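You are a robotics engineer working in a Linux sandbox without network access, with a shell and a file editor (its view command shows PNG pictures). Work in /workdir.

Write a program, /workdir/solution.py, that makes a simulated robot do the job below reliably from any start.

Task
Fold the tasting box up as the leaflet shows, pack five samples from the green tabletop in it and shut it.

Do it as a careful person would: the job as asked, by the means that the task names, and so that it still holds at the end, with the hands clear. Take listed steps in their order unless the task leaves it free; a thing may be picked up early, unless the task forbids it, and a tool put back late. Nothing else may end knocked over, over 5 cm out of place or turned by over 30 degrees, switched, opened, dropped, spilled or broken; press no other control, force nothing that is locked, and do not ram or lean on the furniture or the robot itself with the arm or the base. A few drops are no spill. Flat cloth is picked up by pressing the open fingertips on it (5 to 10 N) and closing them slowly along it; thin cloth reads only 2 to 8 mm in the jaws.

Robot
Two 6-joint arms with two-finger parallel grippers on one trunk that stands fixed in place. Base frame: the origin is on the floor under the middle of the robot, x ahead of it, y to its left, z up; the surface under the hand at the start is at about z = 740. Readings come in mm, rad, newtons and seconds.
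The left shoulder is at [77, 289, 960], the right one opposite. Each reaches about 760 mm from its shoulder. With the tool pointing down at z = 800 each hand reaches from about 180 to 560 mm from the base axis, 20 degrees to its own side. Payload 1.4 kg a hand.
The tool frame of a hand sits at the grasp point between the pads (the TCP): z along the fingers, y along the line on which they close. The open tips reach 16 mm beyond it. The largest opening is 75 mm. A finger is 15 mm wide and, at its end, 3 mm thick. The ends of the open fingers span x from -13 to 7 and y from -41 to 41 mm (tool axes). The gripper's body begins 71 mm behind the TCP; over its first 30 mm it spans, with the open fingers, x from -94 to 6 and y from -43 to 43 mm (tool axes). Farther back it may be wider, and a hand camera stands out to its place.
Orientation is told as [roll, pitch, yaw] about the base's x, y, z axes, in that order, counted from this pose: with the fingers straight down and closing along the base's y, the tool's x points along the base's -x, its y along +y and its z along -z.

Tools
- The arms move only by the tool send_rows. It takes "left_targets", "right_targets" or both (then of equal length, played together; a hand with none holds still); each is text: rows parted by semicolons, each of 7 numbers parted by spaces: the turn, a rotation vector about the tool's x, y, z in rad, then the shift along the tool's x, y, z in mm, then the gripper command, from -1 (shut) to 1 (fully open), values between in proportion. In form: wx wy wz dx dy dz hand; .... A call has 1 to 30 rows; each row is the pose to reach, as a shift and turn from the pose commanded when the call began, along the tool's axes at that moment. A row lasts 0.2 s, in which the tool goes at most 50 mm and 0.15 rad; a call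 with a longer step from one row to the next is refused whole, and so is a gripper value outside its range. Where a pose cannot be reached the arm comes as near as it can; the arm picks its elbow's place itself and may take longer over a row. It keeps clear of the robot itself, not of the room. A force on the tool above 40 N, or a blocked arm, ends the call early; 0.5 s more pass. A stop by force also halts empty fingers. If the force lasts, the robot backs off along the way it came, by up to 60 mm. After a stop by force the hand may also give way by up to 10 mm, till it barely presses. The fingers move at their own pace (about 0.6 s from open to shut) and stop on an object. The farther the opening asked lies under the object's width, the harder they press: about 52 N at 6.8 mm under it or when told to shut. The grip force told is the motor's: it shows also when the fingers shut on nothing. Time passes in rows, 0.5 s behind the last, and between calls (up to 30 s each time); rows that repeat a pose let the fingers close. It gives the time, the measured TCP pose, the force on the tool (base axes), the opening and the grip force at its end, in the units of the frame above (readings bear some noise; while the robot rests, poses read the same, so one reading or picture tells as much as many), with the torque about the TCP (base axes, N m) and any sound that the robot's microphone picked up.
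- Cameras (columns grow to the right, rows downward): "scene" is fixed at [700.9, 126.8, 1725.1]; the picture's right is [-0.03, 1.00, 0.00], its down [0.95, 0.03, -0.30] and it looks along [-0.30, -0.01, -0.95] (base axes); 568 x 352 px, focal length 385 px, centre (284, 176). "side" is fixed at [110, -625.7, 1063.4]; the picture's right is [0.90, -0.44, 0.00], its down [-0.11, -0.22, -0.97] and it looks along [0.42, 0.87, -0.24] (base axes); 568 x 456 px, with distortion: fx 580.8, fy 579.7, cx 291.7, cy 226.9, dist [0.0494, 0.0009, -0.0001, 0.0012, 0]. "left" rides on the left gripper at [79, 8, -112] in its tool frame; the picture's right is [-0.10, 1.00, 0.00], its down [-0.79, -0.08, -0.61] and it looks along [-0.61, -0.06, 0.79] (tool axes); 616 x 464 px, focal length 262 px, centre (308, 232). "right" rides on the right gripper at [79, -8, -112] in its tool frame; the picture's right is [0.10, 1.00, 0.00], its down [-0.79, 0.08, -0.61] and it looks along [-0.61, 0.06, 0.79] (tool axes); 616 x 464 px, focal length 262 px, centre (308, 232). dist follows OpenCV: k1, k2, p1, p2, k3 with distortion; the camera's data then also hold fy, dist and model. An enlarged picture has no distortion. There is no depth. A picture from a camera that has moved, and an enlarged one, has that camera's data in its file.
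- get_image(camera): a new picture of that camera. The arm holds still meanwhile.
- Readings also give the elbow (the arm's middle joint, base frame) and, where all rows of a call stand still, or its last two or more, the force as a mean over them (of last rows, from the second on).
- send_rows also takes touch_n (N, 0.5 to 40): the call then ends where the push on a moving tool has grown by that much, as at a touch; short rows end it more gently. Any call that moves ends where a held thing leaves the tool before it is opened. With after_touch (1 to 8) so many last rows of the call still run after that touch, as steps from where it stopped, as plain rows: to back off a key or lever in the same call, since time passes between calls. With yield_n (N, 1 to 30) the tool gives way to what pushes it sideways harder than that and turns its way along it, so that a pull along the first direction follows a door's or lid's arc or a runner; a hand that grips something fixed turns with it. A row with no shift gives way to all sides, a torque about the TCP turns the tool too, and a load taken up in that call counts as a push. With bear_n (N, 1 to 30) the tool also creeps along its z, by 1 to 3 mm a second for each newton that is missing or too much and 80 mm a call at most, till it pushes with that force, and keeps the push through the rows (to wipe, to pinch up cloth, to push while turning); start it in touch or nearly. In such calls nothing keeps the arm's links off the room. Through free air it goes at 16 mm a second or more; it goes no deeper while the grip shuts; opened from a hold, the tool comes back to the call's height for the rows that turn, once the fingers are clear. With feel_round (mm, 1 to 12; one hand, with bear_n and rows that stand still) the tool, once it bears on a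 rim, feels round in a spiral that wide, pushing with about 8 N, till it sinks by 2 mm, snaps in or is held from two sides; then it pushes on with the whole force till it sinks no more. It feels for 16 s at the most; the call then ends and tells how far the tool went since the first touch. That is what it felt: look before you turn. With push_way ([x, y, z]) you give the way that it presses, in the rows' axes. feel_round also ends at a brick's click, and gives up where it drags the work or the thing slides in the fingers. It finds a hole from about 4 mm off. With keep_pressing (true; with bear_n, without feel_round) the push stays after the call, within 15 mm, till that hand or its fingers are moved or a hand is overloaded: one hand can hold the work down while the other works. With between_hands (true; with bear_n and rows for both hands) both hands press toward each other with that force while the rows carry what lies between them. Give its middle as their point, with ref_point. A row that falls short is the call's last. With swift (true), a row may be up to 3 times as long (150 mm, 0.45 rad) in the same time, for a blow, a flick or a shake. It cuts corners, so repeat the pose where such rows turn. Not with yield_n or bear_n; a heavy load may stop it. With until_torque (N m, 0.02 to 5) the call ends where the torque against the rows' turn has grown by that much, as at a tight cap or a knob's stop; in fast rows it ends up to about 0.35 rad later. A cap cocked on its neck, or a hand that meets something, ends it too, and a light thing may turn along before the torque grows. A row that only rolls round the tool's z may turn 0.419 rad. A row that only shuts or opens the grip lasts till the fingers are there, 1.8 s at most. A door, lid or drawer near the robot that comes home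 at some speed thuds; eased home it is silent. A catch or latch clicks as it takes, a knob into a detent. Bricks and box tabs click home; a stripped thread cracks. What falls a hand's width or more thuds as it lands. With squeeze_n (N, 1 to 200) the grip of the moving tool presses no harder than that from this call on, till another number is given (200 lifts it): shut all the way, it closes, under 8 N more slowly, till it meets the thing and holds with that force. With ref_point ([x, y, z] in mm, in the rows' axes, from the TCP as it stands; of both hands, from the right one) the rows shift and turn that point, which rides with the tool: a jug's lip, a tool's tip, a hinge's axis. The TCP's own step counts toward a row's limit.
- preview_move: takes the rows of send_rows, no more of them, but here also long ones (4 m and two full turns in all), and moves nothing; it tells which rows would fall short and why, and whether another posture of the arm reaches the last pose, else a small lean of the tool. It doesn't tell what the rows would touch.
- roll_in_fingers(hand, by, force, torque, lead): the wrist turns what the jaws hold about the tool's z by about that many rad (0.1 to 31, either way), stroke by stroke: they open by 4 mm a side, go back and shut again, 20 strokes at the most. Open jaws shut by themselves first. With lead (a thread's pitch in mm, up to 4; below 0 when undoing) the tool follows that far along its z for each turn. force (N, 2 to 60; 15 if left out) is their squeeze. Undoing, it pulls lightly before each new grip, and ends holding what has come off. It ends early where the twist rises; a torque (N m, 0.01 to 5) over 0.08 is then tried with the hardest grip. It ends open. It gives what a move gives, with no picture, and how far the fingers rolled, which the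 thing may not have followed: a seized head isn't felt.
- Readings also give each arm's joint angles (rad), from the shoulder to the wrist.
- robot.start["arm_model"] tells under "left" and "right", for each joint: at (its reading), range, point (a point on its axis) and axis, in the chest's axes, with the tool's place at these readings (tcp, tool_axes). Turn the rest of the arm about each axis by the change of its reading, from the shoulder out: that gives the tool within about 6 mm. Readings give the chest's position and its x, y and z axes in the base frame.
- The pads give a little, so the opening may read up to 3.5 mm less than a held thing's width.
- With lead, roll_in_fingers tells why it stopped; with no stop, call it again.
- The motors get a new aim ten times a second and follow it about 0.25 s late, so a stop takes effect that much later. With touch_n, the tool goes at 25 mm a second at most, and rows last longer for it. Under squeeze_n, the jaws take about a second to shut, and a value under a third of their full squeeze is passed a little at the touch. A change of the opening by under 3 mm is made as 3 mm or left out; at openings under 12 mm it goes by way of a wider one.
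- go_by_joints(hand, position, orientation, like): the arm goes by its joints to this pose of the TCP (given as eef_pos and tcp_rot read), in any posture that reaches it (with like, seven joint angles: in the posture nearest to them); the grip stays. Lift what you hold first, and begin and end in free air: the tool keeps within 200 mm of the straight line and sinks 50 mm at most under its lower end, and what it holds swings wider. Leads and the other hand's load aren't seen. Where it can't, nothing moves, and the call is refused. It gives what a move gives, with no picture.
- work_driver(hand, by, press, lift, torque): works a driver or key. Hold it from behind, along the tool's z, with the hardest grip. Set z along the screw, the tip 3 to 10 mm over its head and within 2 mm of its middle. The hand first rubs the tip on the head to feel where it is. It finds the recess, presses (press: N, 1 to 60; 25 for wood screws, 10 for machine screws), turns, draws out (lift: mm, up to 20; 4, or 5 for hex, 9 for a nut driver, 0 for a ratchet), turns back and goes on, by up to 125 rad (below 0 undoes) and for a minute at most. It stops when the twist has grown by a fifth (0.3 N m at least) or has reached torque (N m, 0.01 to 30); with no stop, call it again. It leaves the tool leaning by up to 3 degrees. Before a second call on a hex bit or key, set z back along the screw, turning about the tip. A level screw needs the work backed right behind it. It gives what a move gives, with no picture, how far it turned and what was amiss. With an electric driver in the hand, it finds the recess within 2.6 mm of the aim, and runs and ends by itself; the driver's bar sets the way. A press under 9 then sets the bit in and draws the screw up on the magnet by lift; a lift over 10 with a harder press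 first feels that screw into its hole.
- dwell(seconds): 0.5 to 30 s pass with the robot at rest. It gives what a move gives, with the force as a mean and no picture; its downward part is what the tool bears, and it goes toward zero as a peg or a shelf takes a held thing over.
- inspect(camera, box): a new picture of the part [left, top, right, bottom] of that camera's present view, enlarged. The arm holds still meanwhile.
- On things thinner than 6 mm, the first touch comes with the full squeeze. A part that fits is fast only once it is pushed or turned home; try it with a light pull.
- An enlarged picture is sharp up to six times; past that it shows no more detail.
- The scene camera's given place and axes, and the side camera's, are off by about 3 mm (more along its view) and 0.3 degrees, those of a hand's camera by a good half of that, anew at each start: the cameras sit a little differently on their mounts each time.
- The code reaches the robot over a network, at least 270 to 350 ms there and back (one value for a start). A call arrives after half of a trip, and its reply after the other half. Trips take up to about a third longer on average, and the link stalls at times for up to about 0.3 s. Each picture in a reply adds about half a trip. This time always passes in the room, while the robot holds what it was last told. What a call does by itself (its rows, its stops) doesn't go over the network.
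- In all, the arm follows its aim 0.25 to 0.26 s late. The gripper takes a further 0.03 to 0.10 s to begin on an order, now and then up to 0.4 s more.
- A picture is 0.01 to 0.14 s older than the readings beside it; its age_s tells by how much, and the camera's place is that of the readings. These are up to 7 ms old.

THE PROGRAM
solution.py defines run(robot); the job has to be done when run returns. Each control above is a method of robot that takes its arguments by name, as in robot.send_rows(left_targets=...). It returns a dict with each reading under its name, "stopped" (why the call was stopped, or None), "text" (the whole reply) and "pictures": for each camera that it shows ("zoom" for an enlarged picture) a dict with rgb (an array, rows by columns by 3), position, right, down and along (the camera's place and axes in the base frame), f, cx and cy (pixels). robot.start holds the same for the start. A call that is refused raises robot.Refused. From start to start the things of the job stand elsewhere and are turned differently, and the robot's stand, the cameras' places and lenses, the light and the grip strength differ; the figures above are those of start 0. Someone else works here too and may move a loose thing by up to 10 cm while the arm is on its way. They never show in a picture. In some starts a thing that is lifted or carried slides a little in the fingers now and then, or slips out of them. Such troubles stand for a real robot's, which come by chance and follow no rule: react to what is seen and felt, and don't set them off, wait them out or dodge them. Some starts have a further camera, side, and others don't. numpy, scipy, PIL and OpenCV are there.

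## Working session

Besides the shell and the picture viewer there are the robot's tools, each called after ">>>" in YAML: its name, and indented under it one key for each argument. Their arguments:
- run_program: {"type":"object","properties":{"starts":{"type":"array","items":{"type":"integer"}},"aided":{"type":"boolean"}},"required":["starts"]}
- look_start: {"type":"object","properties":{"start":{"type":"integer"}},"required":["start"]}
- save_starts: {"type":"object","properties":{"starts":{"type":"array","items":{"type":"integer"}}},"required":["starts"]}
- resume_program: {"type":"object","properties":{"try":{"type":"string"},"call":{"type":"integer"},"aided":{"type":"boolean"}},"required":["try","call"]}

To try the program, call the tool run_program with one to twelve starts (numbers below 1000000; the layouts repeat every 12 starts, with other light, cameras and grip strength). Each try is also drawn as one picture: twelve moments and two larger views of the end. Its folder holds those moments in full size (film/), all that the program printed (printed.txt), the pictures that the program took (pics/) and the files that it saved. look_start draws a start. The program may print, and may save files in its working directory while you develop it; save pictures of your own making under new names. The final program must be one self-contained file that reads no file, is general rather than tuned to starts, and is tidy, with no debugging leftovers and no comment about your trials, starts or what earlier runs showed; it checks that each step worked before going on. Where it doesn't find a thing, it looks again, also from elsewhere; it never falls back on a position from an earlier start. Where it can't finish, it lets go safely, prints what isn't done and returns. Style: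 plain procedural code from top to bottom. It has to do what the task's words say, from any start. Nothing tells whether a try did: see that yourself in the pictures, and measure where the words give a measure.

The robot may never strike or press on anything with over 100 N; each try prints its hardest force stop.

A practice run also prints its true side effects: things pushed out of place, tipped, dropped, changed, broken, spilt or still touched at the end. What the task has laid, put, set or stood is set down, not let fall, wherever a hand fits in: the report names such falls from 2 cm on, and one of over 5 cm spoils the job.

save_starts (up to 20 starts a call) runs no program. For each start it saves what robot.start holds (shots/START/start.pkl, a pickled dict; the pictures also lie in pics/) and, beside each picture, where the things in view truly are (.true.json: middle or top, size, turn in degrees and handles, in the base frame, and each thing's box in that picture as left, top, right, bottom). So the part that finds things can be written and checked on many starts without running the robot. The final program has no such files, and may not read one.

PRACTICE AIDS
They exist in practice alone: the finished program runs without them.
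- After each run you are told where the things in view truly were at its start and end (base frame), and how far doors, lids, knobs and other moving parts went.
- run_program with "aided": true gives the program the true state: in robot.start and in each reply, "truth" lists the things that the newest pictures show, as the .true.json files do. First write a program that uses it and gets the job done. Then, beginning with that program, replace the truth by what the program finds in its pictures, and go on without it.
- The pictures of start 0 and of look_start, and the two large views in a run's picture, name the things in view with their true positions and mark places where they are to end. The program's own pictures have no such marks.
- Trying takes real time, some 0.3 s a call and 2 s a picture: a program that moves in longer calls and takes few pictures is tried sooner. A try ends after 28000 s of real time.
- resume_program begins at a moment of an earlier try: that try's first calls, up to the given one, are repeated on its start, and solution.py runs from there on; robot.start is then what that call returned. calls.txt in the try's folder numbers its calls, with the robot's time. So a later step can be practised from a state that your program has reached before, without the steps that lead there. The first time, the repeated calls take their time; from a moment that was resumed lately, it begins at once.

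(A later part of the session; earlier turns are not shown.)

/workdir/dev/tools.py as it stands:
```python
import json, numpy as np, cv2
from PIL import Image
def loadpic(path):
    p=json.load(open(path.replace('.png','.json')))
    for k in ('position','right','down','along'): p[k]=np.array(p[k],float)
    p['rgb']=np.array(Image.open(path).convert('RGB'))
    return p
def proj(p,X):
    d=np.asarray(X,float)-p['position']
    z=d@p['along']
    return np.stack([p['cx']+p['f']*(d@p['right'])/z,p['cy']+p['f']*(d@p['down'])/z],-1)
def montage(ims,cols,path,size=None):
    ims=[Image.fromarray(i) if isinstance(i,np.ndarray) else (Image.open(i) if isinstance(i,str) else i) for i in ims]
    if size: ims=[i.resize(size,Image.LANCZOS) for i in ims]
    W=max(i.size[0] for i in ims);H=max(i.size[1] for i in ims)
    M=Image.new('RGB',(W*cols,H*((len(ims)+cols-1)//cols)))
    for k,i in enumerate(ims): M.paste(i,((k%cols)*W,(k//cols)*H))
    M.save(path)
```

>>> resume_program:
  try: "038_start0"
  call: 153
  aided: true

```text
start 0: the program ran to its end; ended at 461 s after 19 calls; force stops 0; side effects: tasting box front is still touched; tasting box inner is still touched; picture: runs/039_start0/film.png
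truly, at the start (base frame, mm): tasting box middle [419.0, 137.0, 741.0], turned 5.0 degrees; sample middle [547.0, -97.0, 751.0], turned -93.0 degrees; tasting box inside top [418.0, 139.0, 743.0], turned 5.0 degrees; sample middle [363.0, -113.0, 751.0], turned -84.0 degrees; sample middle [502.0, -109.0, 751.0], turned -87.0 degrees; sample middle [447.0, -107.0, 751.0], turned -86.0 degrees; sample middle [621.0, -152.0, 751.0], turned -75.0 degrees; tasting box left side middle [297.0, 127.0, 741.0], turned to -0.0 degrees (shut 90.0, open 0.0); tasting box left front ear middle [306.0, 24.0, 741.0], turned to -0.0 degrees (shut 90.0, open 0.0); tasting box left back ear middle [288.0, 228.0, 741.0], turned to 0.0 degrees (shut 90.0, open 0.0); tasting box front wall middle [427.0, 35.0, 741.0], turned to -0.0 degrees (shut 90.0, open 0.0); tasting box wall top middle [430.0, 6.0, 741.0], turned to 0.0 degrees (shut 90.0, open 0.0); tasting box back wall middle [410.0, 239.0, 741.0], turned to 0.0 degrees (shut 90.0, open 0.0); tasting box inner wall middle [432.0, -22.0, 741.0], turned to 0.0 degrees (shut 90.0, open 0.0); tasting box left lid wing middle [291.0, 329.0, 741.0], turned to 0.0 degrees (shut 90.0, open 0.0); tasting box right side middle [540.0, 147.0, 741.0], turned to -0.0 degrees (shut 90.0, open 0.0)
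truly, at the end (base frame, mm): tasting box middle [440.0, 115.0, 767.0], turned 53.0 degrees; sample middle [547.0, -97.0, 751.0], turned -93.0 degrees; tasting box inside top [439.0, 115.0, 769.0], turned 53.0 degrees; sample middle [363.0, -113.0, 751.0], turned -84.0 degrees; sample middle [502.0, -109.0, 751.0], turned -87.0 degrees; sample middle [447.0, -107.0, 751.0], turned -86.0 degrees; sample middle [621.0, -152.0, 751.0], turned -75.0 degrees; tasting box left front ear middle [462.0, 14.0, 769.0], turned to 89.6 degrees (shut 90.0, open 0.0); tasting box front wall middle [505.0, 66.0, 770.0], turned to 89.6 degrees (shut 90.0, open 0.0); tasting box inner wall middle [500.0, 70.0, 773.0], turned to 98.8 degrees (shut 90.0, open 0.0); tasting box wall top middle [508.0, 63.0, 796.0], turned to 81.7 degrees (shut 90.0, open 0.0); tasting box left side middle [387.0, 32.0, 788.0], turned to 88.8 degrees (shut 90.0, open 0.0); tasting box lid flap middle [272.0, 231.0, 954.0], turned to -1.4 degrees (shut 90.0, open 0.0); tasting box right front ear middle [543.0, 122.0, 774.0], turned to 89.6 degrees (shut 90.0, open 0.0); tasting box right lid wing middle [380.0, 270.0, 892.0], turned to 86.8 degrees (shut 90.0, open 0.0); tasting box left back ear middle [344.0, 98.0, 812.0], turned to 79.7 degrees (shut 90.0, open 0.0)
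truly, parts that move: tasting box left side turns from 90 (shut) to 0 (open) degrees: -0 at the start, -0 to 88.9 on the way, 88.8 at the end; tasting box left front ear turns from 90 (shut) to 0 (open) degrees: -0 at the start, -0 to 90 on the way, 89.6 at the end; tasting box left back ear turns from 90 (shut) to 0 (open) degrees: 0 at the start, 0 to 79.7 on the way, 79.7 at the end; tasting box front wall turns from 90 (shut) to 0 (open) degrees: -0 at the start, -0 to 90.5 on the way, 89.6 at the end; tasting box wall top turns from 90 (shut) to 0 (open) degrees: 0 at the start, 0 to 83.7 on the way, 81.7 at the end; tasting box back wall turns from 90 (shut) to 0 (open) degrees: 0 at the start, -1.8 to 21.8 on the way, -1.8 at the end; tasting box inner wall turns from 90 (shut) to 0 (open) degrees: 0 at the start, 0 to 98.8 on the way, 98.8 at the end; tasting box left lid wing turns from 90 (shut) to 0 (open) degrees: 0 at the start, 0 to 0 on the way, 0 at the end
ffe=90 nbe=79 fs=89 ([425.0, 117.0, 742.0], 44.0, 0)
moved: r[-45 -72  14] err[0 1 0] F[-9 -6  2] w8 | nfe=90 front=90 inner=98 top=83 ns=89 ffe=90 nbe=79 fs=89 back=-2 ([428.0, 122.0, 744.0], 55.0, 1)
tilted: r[-45 -88  12] err[ 0 -4 -2] F[-12  -3   3] w8 | nfe=90 front=90 inner=98 top=82 ns=89 ffe=90 fbe=74 ([448.0, 108.0, 789.0], 54.0, 38)
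pinched N=52: l[117 171 181] err[-3  4  0] F[-1  0  3] w2 | nfe=90 fw=-2 front=90 inner=98 top=82 ns=89 lid=6 ffe=90 ([447.0, 108.0, 789.0], 54.0, 39)
b12: l[117 169 181] err[-3  3  2] F[-2  1 -4] w2 r[-48 -84  13] err[-3 -3 -2] F[10  3 -2] w8 | nfe=90 fw=-2 front=90 inner=98 top=83 ns=89 lid=4 ffe=90 ([442.0, 110.0, 781.0], 54.0, 31)
b26: l[117 174 165] err[-2  3  3] F[-4  1  1] w2 r[-49 -82  13] err[-4 -4 -2] F[ 9  1 -2] w8 | nfe=90 fw=-3 front=90 inner=98 top=83 ns=89 lid=10 ffe=90 ([438.0, 113.0, 770.0], 53.0, 22)
b40: l[116 177 143] err[-4  6 -1] F[-3  4  2] w2 r[-49 -80  13] err[-4 -5 -2] F[9 1 0] w8 | nfe=90 fw=-4 front=90 inner=98 top=83 ns=89 lid=24 ffe=90 ([435.0, 114.0, 759.0], 53.0, 12)
b54: l[117 173 119] err[-3  8 -4] F[-6  1 -1] w2 r[-50 -78  12] err[-5 -5 -2] F[8 0 6] w9 | nfe=90 fw=-4 front=90 inner=97 top=83 ns=89 lid=37 ffe=90 ([434.0, 115.0, 747.0], 53.0, 3)
b68: l[122 141 135] err[ 2  9 -5] F[-11   2  -6] w2 r[-50 -79  12] err[-5 -6 -2] F[7 0 3] w9 | nfe=90 fw=-5 front=90 inner=97 top=83 ns=89 lid=50 ffe=90 ([438.0, 116.0, 747.0], 52.0, 3)
b78: l[123 118 142] err[ 4 10 -7] F[-12   2  -5] w2 r[-50 -79  12] err[-5 -6 -2] F[ 8 -2  3] w9 | nfe=90 fw=-6 front=90 inner=97 top=83 ns=89 lid=59 ffe=90 ([439.0, 115.0, 747.0], 51.0, 3)
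b86: l[126  97 144] err[ 6 10 -7] F[-16   4  -4] w2 r[-50 -79  12] err[-5 -6 -2] F[ 7 -3  3] w9 | nfe=90 fw=-7 front=90 inner=98 top=83 ns=89 lid=64 ffe=90 ([441.0, 115.0, 746.0], 50.0, 3)
relaxed: l[119 155 172] err[-1  9 -4] F[-2  0 -4] w2 r[-44 -83  16] err[ 1 -6  1] F[-9 -5  2] w8 | nfe=90 fw=-2 front=90 inner=99 top=82 ns=89 lid=28 ffe=90 ([440.0, 117.0, 766.0], 54.0, 16)
rolled: l[ 72 149 184] err[ 4 13  2] F[6 0 1] w2 r[-46 -83  17] err[-1 -6  2] F[-7 -6  2] w8 | nfe=90 fw=146 front=90 inner=99 top=82 ns=89 lf=-13 lid=27 ffe=90 ([437.0, 114.0, 769.0], 55.0, 17)
left: l[ 92 142 266] err[-2  2  0] F[-6 -1 -5] w30 | nfe=90 front=90 inner=99 top=82 ns=89 ffe=90 fw=87 nbe=80 ([440.0, 115.0, 767.0], 53.0, 17)
{'near front ear': 89.6, 'front': 89.6, 'inner': 98.8, 'top': 81.7, 'near side': 88.9, 'lid flap': -1.4, 'far front ear': 89.6, 'far wing': 86.8, 'near back ear': 79.7}
```

```bash
cd /workdir && ls dev runs && cat b.sh mm.sh
```

```text
dev:
boxmodel.py
dry.py
exp_a.py
exp_c.py
exp_id.py
fit0.py
fold1.py
fold2.py
kin.py
move0.py
move1.py
move2.py
shape.py
tools.py

runs:
002_start10
003_start0
004_start3
005_start0
006_start0
007_start0
008_start0
009_start0
010_start0
011_start0
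012_start0
013_start0
014_start0
015_start0
016_start0
017_start0
018_start0
019_start0
020_start0
021_start0
022_start0
023_start0
024_start0
025_start0
026_start0
027_start0
028_start0
029_start0
030_start0
031_start0
032_start0
033_start0
034_start0
035_start0
036_start0
037_start0
038_start0
039_start0
#!/bin/bash
cd /workdir; for f in "$@"; do cat dev/$f.py; echo; echo; done > solution.py; python3 -m py_compile solution.py
#!/bin/bash
# montage of a run's pictures: mm.sh RUN [cols] [w] [h] [first] [last]
python3 - "$@" <<'P'
import sys,glob; sys.path.insert(0,'/workdir/dev')
from tools import *
a=sys.argv[1:]+[None]*6
f=sorted(glob.glob('/workdir/runs/%s*/pics/*.png'%a[0]))[int(a[4] or 0):int(a[5]) if a[5] else None]
print([x.split('/')[-1] for x in f]); montage(f,int(a[1] or 2),'/tmp/m.png',(int(a[2] or 616),int(a[3] or 464)))
P
```

```bash
cd /workdir && cat dev/kin.py dev/boxmodel.py dev/move2.py
```

```text
import numpy as np
from scipy.spatial.transform import Rotation as Rot

SIGN = {'left': 1.0, 'right': -1.0}
DOWN = np.diag([-1.0, 1.0, -1.0])
Q_LO = np.array([-2.583, -1.536, 0.035, -1.536, 0.035, -2.059])
Q_HI = np.array([3.019, 2.059, 3.054, 1.536, 3.107, 2.059])
Q_REF = np.array([0, 0, np.pi / 2, 0, np.pi / 2, 0])
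SHOULDER_Z = 960.0


def pose(R=None, p=(0, 0, 0)):
    T = np.eye(4)
    if R is not None:
        T[:3, :3] = R
    T[:3, 3] = p
    return T


def inv(T):
    return pose(T[:3, :3].T, -T[:3, :3].T @ T[:3, 3])


def rot(axis, angle):
    x, y, z = np.asarray(axis, float) / np.linalg.norm(axis)
    K = np.array([[0, -z, y], [z, 0, -x], [-y, x, 0]])
    return np.eye(3) + np.sin(angle) * K + (1 - np.cos(angle)) * K @ K


def turn_about(point, axis, angle):
    R = rot(axis, angle)
    point = np.asarray(point, float)
    return pose(R, point - R @ point)


def apply(T, pts):
    return np.asarray(pts, float) @ T[:3, :3].T + T[:3, 3]


def arm_axes(hand):
    s = SIGN[hand]
    y, z = 300 * s, SHOULDER_Z
    points = np.array([[60, y, z], [80, y, z], [80, y, z + 264], [325, y, z + 324], [399, y, z + 324], [399, y, z + 324]])
    axes = np.array([[0, 0, -s], [0, 1, 0], [0, 1, 0], [0, 1, 0], [0, 0, s], [-s, 0, 0]])
    tool = pose(np.array([[0, 0, 1], [0, 1, 0], [-1, 0, 0]]), [565.3, y, z + 280])
    return points, axes, tool


def fk(hand, q, full=False):
    points, axes, tool = arm_axes(hand)
    T = np.eye(4)
    P, A, L = [], [], []
    for p, a, d in zip(points, axes, np.asarray(q) - Q_REF):
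        P.append(apply(T, p))
        A.append(T[:3, :3] @ a)
        T = T @ turn_about(p, a, d)
        L.append(T)
    return (T @ tool, np.array(P), np.array(A), L) if full else T @ tool


def jacobian(hand, q):
    T, P, A, _ = fk(hand, q, True)
    return np.vstack([np.cross(A, T[:3, 3] - P).T, A.T])


def ik(hand, T):
    """Elbow-up joint angles for a tool pose, and how far (rad or mm/100) they stay inside the arm's limits."""
    s = SIGN[hand]
    X, Z = T[:3, 0], T[:3, 2]
    W = T[:3, 3] - 166.3 * Z - 44 * X - [60, 300 * s, SHOULDER_Z]
    az = np.arctan2(W[1], W[0])
    B = rot([0, 0, 1], -az)
    z = B @ Z
    side = np.arcsin(np.clip(z[1], -1, 1))
    pitch = np.arctan2(-z[2], z[0])
    if pitch < -np.pi / 2:
        pitch += 2 * np.pi
    x = rot([0, 0, 1], -side) @ rot([0, 1, 0], -pitch) @ B @ X
    roll = np.arctan2(x[1], -x[2])
    r = np.hypot(W[0], W[1]) - 20 - 74 * np.cos(pitch)
    h = W[2] + 74 * np.sin(pitch)
    a, b, d = 264.0, np.hypot(245, 60), np.hypot(r, h)
    bend = np.arccos(np.clip((d * d - a * a - b * b) / (2 * a * b), -1, 1))
    q2 = np.arctan2(r, h) - np.arctan2(b * np.sin(bend), a + b * np.cos(bend))
    q3 = bend + np.arctan2(60, 245)
    q = np.array([-s * az, q2, q3, pitch - q2 - q3 + np.pi / 2, np.pi / 2 + s * side, -s * roll])
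    return q, min((q - Q_LO).min(), (Q_HI - q).min(), (a + b - d) / 100)


def read_pose(r, hand):
    return pose(Rot.from_euler('xyz', r[hand + '_tcp_rot']).as_matrix() @ DOWN, r[hand + '_eef_pos'])


def read_joints(r, hand):
    return np.delete(np.array(r[hand + '_joint angles'], float), 2)
CARD = 3.0


def mirrored(points):
    return points + [(-u, v) for u, v in points[::-1]]


def make_panels():
    """name: (parent, a point of the crease, the crease's axis, outline), all in the flat blank's frame."""
    panels = {
        'floor': (None, None, None, mirrored([(96.5, -76.5), (96.5, 76.5)])),
        'front': ('floor', (0, -76.5), (-1, 0), mirrored([(96.5, -76.5), (97.6, -82), (97.6, -127.5)])),
        'top': ('front', (0, -127.5), (-1, 0), mirrored([(93.6, -127.5), (93.6, -134.3)])),
        'inner': ('top', (0, -134.3), (-1, 0), mirrored([(93.5, -134.3), (90.7, -182.5), (70.5, -182.5), (68.8, -185.4), (37.2, -185.4), (35.5, -182.5)])),
        'back': ('floor', (0, 76.5), (1, 0), mirrored([(96.3, 76.5), (96.3, 127.7)])),
        'lid': ('back', (0, 127.7), (1, 0), mirrored([(92.2, 127.7), (92.2, 270.2)])),
        'flap': ('lid', (0, 270.2), (1, 0), mirrored([(86.8, 270.2), (75.3, 312.4)])),
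    }
    for end, s in (('near', -1), ('far', 1)):
        def flip(points):
            return [(s * u, v) for u, v in points]
        ear = [(99.5, 73.3), (145.3, 73.3), (145.3, 112.5), (135.2, 131.8), (99.5, 131.8)]
        panels[end + ' side'] = ('floor', (s * 96.5, 0), (0, -s), flip([(96.5, -73.3), (147.3, -73.3), (147.3, 73.3), (96.5, 73.3)]))
        panels[end + ' front ear'] = (end + ' side', (0, -73.3), (-1, 0), flip([(u, -v) for u, v in ear]))
        panels[end + ' back ear'] = (end + ' side', (0, 73.3), (1, 0), flip(ear))
        panels[end + ' wing'] = ('lid', (s * 92.2, 0), (0, -s), flip([(92.2, 134), (100.5, 135.5), (109, 141), (117.5, 151), (126, 164), (134.6, 180.7), (134.6, 246.7), (92.2, 263)]))
    return panels


PANELS = make_panels()
SLOTS = [[(s * 35, -71.8), (s * 71.3, -71.8), (s * 71.3, -67.3), (s * 35, -67.3)] for s in (-1, 1)]


def panel_poses(angles):
    """The pose of each panel in the floor's frame, for fold angles in degrees."""
    poses = {'floor': np.eye(4)}
    for name, (parent, point, axis, _) in PANELS.items():
        if parent:
            poses[name] = poses[parent] @ turn_about((*point, 0), (*axis, 0), np.radians(angles.get(name, 0.0)))
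    return poses
import pickle, time, copy, glob
from types import SimpleNamespace
S = SimpleNamespace()
MASS = [0, 1.47, 0.98, 0.47, 0.4, 0.7]
STIFF = np.array([80, 80, 80, 10, 10, 10.0])
RUB = np.array([4, 22, 17, 9, 9, 9]) / 1000
CAL0 = {'left': [-3.88, -7.77, 14.9, -17.98, -16.78, 17.66, -0.38, 0.28, -17.57, 0, -2.89, -1.21, 0, 1.32, 1.22, 5.15, 20.84, 0, -3.15, -1.87, -1.41, -1.08, -0.6, -0.89, 1.53, -22.85, 1.64, 5.52, 3.17, 4.91],
        'right': [4.76, 3.15, 2.9, -3.28, 19.32, -25.6, -0.22, -1.18, -25.57, 0.87, -1.37, -0.7, 0, 0.63, 0.3, 12.1, 14.05, 0, -3.23, -1.1, 0.05, -0.46, -1.51, -1.72, 0.13, -16.57, 3.93, 1.92, 5.16, 4.58]}
TIP = np.array([-3.0, 0, 16])

def delta(x):
    return pose(Rot.from_rotvec(x[:3]).as_matrix(), x[3:6])

def grav(h, q):
    T, P, A, L = fk(h, q, True)
    coms = [P[0], (P[1] + P[2]) / 2, (P[2] + P[3]) / 2, (P[3] + P[4]) / 2, P[4] + 10 * T[:3, 2], P[4] + 80 * T[:3, 2]]
    return np.array([sum(np.cross(coms[k] - P[j], [0, 0, -9.81 * MASS[k] / 1000]) @ A[j] for k in range(j, 6)) for j in range(6)])

def true_fk(h, q, s=0):
    x = np.array(CAL0[h])
    T = fk(h, q + (x[:6] + x[12:18] * grav(h, q) + x[18:24] * s) / 1000)
    return pose(p=[400, 100, 740]) @ delta(np.r_[x[24:27] / 1000, x[27:30]]) @ pose(p=[-400, -100, -740]) @ T @ delta([0, 0, x[8] / 1000, 0, 0, 0])

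def joints_for(h, T):
    R = T
    for _ in range(2):
        q, m = ik(h, R)
        R = R @ inv(true_fk(h, q)) @ T
    return ik(h, R)

def q_now(h):
    return ik(h, read_pose(S.last, h))[0]

def here(h):
    q = q_now(h)
    return true_fk(h, q, np.tanh((ik(h, S.cmd[h])[0] - q) / 0.005))

def blend(A, B, f, at=np.zeros(3)):
    R = A[:3, :3] @ Rot.from_rotvec(Rot.from_matrix(A[:3, :3].T @ B[:3, :3]).as_rotvec() * f).as_matrix()
    return pose(R, (1 - f) * apply(A, at) + f * apply(B, at) - R @ at)

def gap(A, B):
    return np.linalg.norm(A[:3, 3] - B[:3, 3]), Rot.from_matrix(A[:3, :3].T @ B[:3, :3]).magnitude()

def steps(A, B, mm, rad):
    d, a = gap(A, B)
    return int(max(1, np.ceil(d / mm), np.ceil(a / rad)))

def begin(robot):
    S.robot, S.last, S.log = robot, robot.start, []
    S.cmd = {h: read_pose(robot.start, h) for h in SIGN}
    S.grip = {h: 1.0 for h in SIGN}
    S.aim = {h: here(h) for h in SIGN}
    S.slip = {h: np.zeros(6) for h in SIGN}
    S.push = {h: np.zeros(6) for h in SIGN}
    S.rows = {h: [] for h in SIGN}
    S.bias = {h: np.zeros(6) for h in SIGN}

def wrench(T, *pairs):
    """forces (base axes) at tool points -> force and torque (N mm) about the TCP"""
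    return sum((np.r_[F, np.cross(T[:3, :3] @ np.array(p, float), F)] for F, p in pairs), np.zeros(6))

def glide(h, T=None, mm=30, rad=0.12, push=None, width=None, rows=1, at=TIP):
    A, F0 = S.aim[h], S.push[h]
    T = A if T is None else T
    F1 = np.zeros(6) if push is None else wrench(T, (push, at)) if len(push) == 3 else np.array(push, float)
    if width is not None:
        S.grip[h] = float(np.clip(width / 37.5 - 1, -1, 1))
    n = max(rows, steps(A, T, mm, rad))
    prev = joints_for(h, A)[0]
    for k in range(1, n + 1):
        q, m = joints_for(h, blend(A, T, k / n, np.array(at, float)))
        assert m > 0, (h, q, m)
        S.slip[h] = np.clip(S.slip[h] + (q - prev) / 0.004, -1, 1)
        prev = q
        c = q + S.bias[h] + RUB * S.slip[h] + jacobian(h, q).T @ (F0 + (F1 - F0) * k / n) / 1000 / STIFF
        last, C = S.rows[h][-1][0] if S.rows[h] else S.cmd[h], fk(h, c)
        j = steps(last, C, 48, 0.145)
        S.rows[h] += [(blend(last, C, (i + 1) / j), S.grip[h]) for i in range(j)]
    S.aim[h], S.push[h] = T, F1

def wait(h, n, width=None):
    if width is not None:
        S.grip[h] = float(np.clip(width / 37.5 - 1, -1, 1))
    S.rows[h] += [(S.rows[h][-1][0] if S.rows[h] else S.cmd[h], S.grip[h])] * n

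def play(**kw):
    while any(S.rows.values()):
        hands = [h for h in SIGN if S.rows[h]]
        n = min(30, max(len(S.rows[h]) for h in hands))
        args = {}
        for h in hands:
            part = (S.rows[h][:n] + [S.rows[h][-1]] * n)[:n]
            S.rows[h] = S.rows[h][n:]
            D = [(inv(S.cmd[h]) @ T, g) for T, g in part]
            args[h + '_targets'] = ';'.join('%.5f %.5f %.5f %.3f %.3f %.3f %.3f' % (*Rot.from_matrix(T[:3, :3]).as_rotvec(), *T[:3, 3], g) for T, g in D)
            S.cmd[h] = part[-1][0]
        S.last = S.robot.send_rows(**args, **kw)
        extra = [k for k in S.last if k not in S.robot.start and 'mean' not in k and 'allow' not in k and 'so far' not in k and 'stopped' not in k and k != 'truth']
        if extra: print({k: S.last[k] for k in extra})
        if S.last['stopped'] or any('out of reach' in k for k in extra):
            print('STOP', S.last['stopped'])
            for h in hands:
                S.cmd[h] = read_pose(S.last, h)
                S.aim[h], S.push[h], S.slip[h], S.rows[h] = here(h), np.zeros(6), np.zeros(6), []
        note('rows')
    return not S.last['stopped']

def settle(h, tol=1.0, tries=3, at=TIP, verbose=False):
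    wait(h, 2); play()
    for _ in range(tries):
        miss = apply(here(h), at) - apply(S.aim[h], at)
        q = q_now(h)
        d = joints_for(h, S.aim[h])[0] - q
        if verbose: print('   settle', np.round(miss, 1), 'd', np.round(d * 1000), 'slip', np.round(S.slip[h], 1), 'e', np.round((ik(h, S.cmd[h])[0] - q) * 1000), 'bias', np.round(S.bias[h] * 1000))
        if np.linalg.norm(miss) < tol: break
        S.bias[h] += np.where(np.abs(S.slip[h]) > 0.9, d, 0) * np.where(d * S.slip[h] > 0, 1, 0.5)
        S.slip[h] = np.where(np.abs(d) > 0.0015, np.sign(d), S.slip[h])
        glide(h); wait(h, 2); play()

def note(kind, **kw):
    S.log.append(dict(kind=kind, state=copy.deepcopy({k: v for k, v in vars(S).items() if k not in ('robot', 'log', 'last')}), cmd={h: S.cmd[h].copy() for h in SIGN}, r={k: v for k, v in S.last.items() if k not in ('pictures',)}, **kw))

def save():
    pickle.dump(S.log, open('log.pkl', 'wb'))

def restore(robot, run):
    L = pickle.load(open(glob.glob('/workdir/runs/%s*/log.pkl' % run)[0], 'rb'))
    S.log = [e for e in L if e['r']['t'] <= robot.start['t'] + 0.11]
    for e in S.log: e.pop('pic', None)
    if S.log:
        print('restored at', S.log[-1]['r']['t'], robot.start['t'])
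        vars(S).update(copy.deepcopy(S.log[-1]['state']))
        S.rows = {h: [] for h in SIGN}

def tool(p, yaw=0, lean=(0, 0), at=TIP):
    """In the box's frame: the tool point `at` on p, turned by yaw, the top leaning by (u, v) degrees."""
    a = np.radians(np.array(lean, float))
    R = Rot.from_rotvec([-a[1], a[0], 0]).as_matrix() @ rot([0, 0, 1], np.radians(yaw)) @ DOWN
    return S.box @ pose(R, p) @ pose(p=-np.array(at, float))

def way(F):
    return S.box[:3, :3] @ np.array(F, float)

def truth():
    return {x['name'][12:].replace('left', 'near').replace('right', 'far').replace(' wall', '').replace('wall ', '').replace('lid wing', 'wing'): x['now'] for x in S.last.get('truth') or [] if 'now' in x}

def true_box():
    for x in S.last.get('truth') or []:
        if x['name'] == 'tasting box':
            return x['centre'], x['yaw'], x['tilt']

def sync_box():
    c, yaw, _ = true_box()
    S.box = pose(rot([0, 0, 1], np.radians(yaw)), [c[0], c[1], 740])

def show(tag='', hands=('left',), at=TIP):
    s = '%s:' % tag
    for h in hands:
        s += ' %s%s err%s F%s w%.0f' % (h[0], np.round(apply(inv(S.box) @ here(h), at)).astype(int), np.round(S.box[:3, :3].T @ (apply(here(h), at) - apply(S.aim[h], at))).astype(int), np.round(S.last[h + '_wrist_force']).astype(int), S.last[h + '_gripper_width'])
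    print(s, '|', ' '.join('%s=%.0f' % (''.join(w[0] for w in k.split()) if ' ' in k else k, v) for k, v in truth().items() if abs(v) > 1.5), true_box())

def snap(cam, tag=''):
    r = S.robot.get_image(camera=cam)
    note('pic', hand=cam, pic=r['pictures'][cam], tag=tag)
    return r['pictures'][cam]

def zoom(cam, X, size):
    p = pickle.load(open('/workdir/shots/0/start.pkl', 'rb'))['pictures'][cam]
    d = apply(S.box, X) - p['position']; z = d @ p['along']
    u, v, r = p['cx'] + p['f'] * (d @ p['right']) / z, p['cy'] + p['f'] * (d @ p['down']) / z, p['f'] * size / z / 2
    H, W = p['rgb'].shape[:2]
    r2 = r * H / W
    u, v = np.clip(u, r, W - r), np.clip(v, r2, H - r2)
    return S.robot.inspect(camera=cam, box=[int(u - r), int(v - r2), int(u + r), int(v + r2)])['pictures']['zoom']

def jump(h, T):
    C = fk(h, joints_for(h, T)[0])
    S.last = S.robot.go_by_joints(hand=h, position=C[:3, 3].tolist(), orientation=Rot.from_matrix(C[:3, :3] @ DOWN).as_euler('xyz').tolist())
    S.cmd[h], S.aim[h], S.push[h], S.slip[h] = C, T, np.zeros(6), np.zeros(6)
    print('jump', S.last['stopped'], np.round(read_pose(S.last, h)[:3, 3] - C[:3, 3], 1), S.last['t'])
    note('rows')

def peek(h, X, size):
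    p = S.robot.start['pictures'][h] if False else None
    T = here(h); s = SIGN[h]
    c = apply(T, [79, 8 * s, -112]); A = T[:3, :3] @ np.array([[-0.10 * s, 1, 0], [-0.79, -0.08 * s, -0.61], [-0.61, -0.06 * s, 0.79]]).T
    d = (apply(S.box, X) - c) @ A
    u, v, r = 308 + 262 * d[0] / d[2], 232 + 262 * d[1] / d[2], max(52, 262 * size / d[2] / 2)
    r2 = r * 464 / 616
    u, v = np.clip(u, r, 616 - r), np.clip(v, r2, 464 - r2)
    return S.robot.inspect(camera=h, box=[int(u - r), int(v - r2), int(u + r), int(v + r2)])['pictures']['zoom']
```

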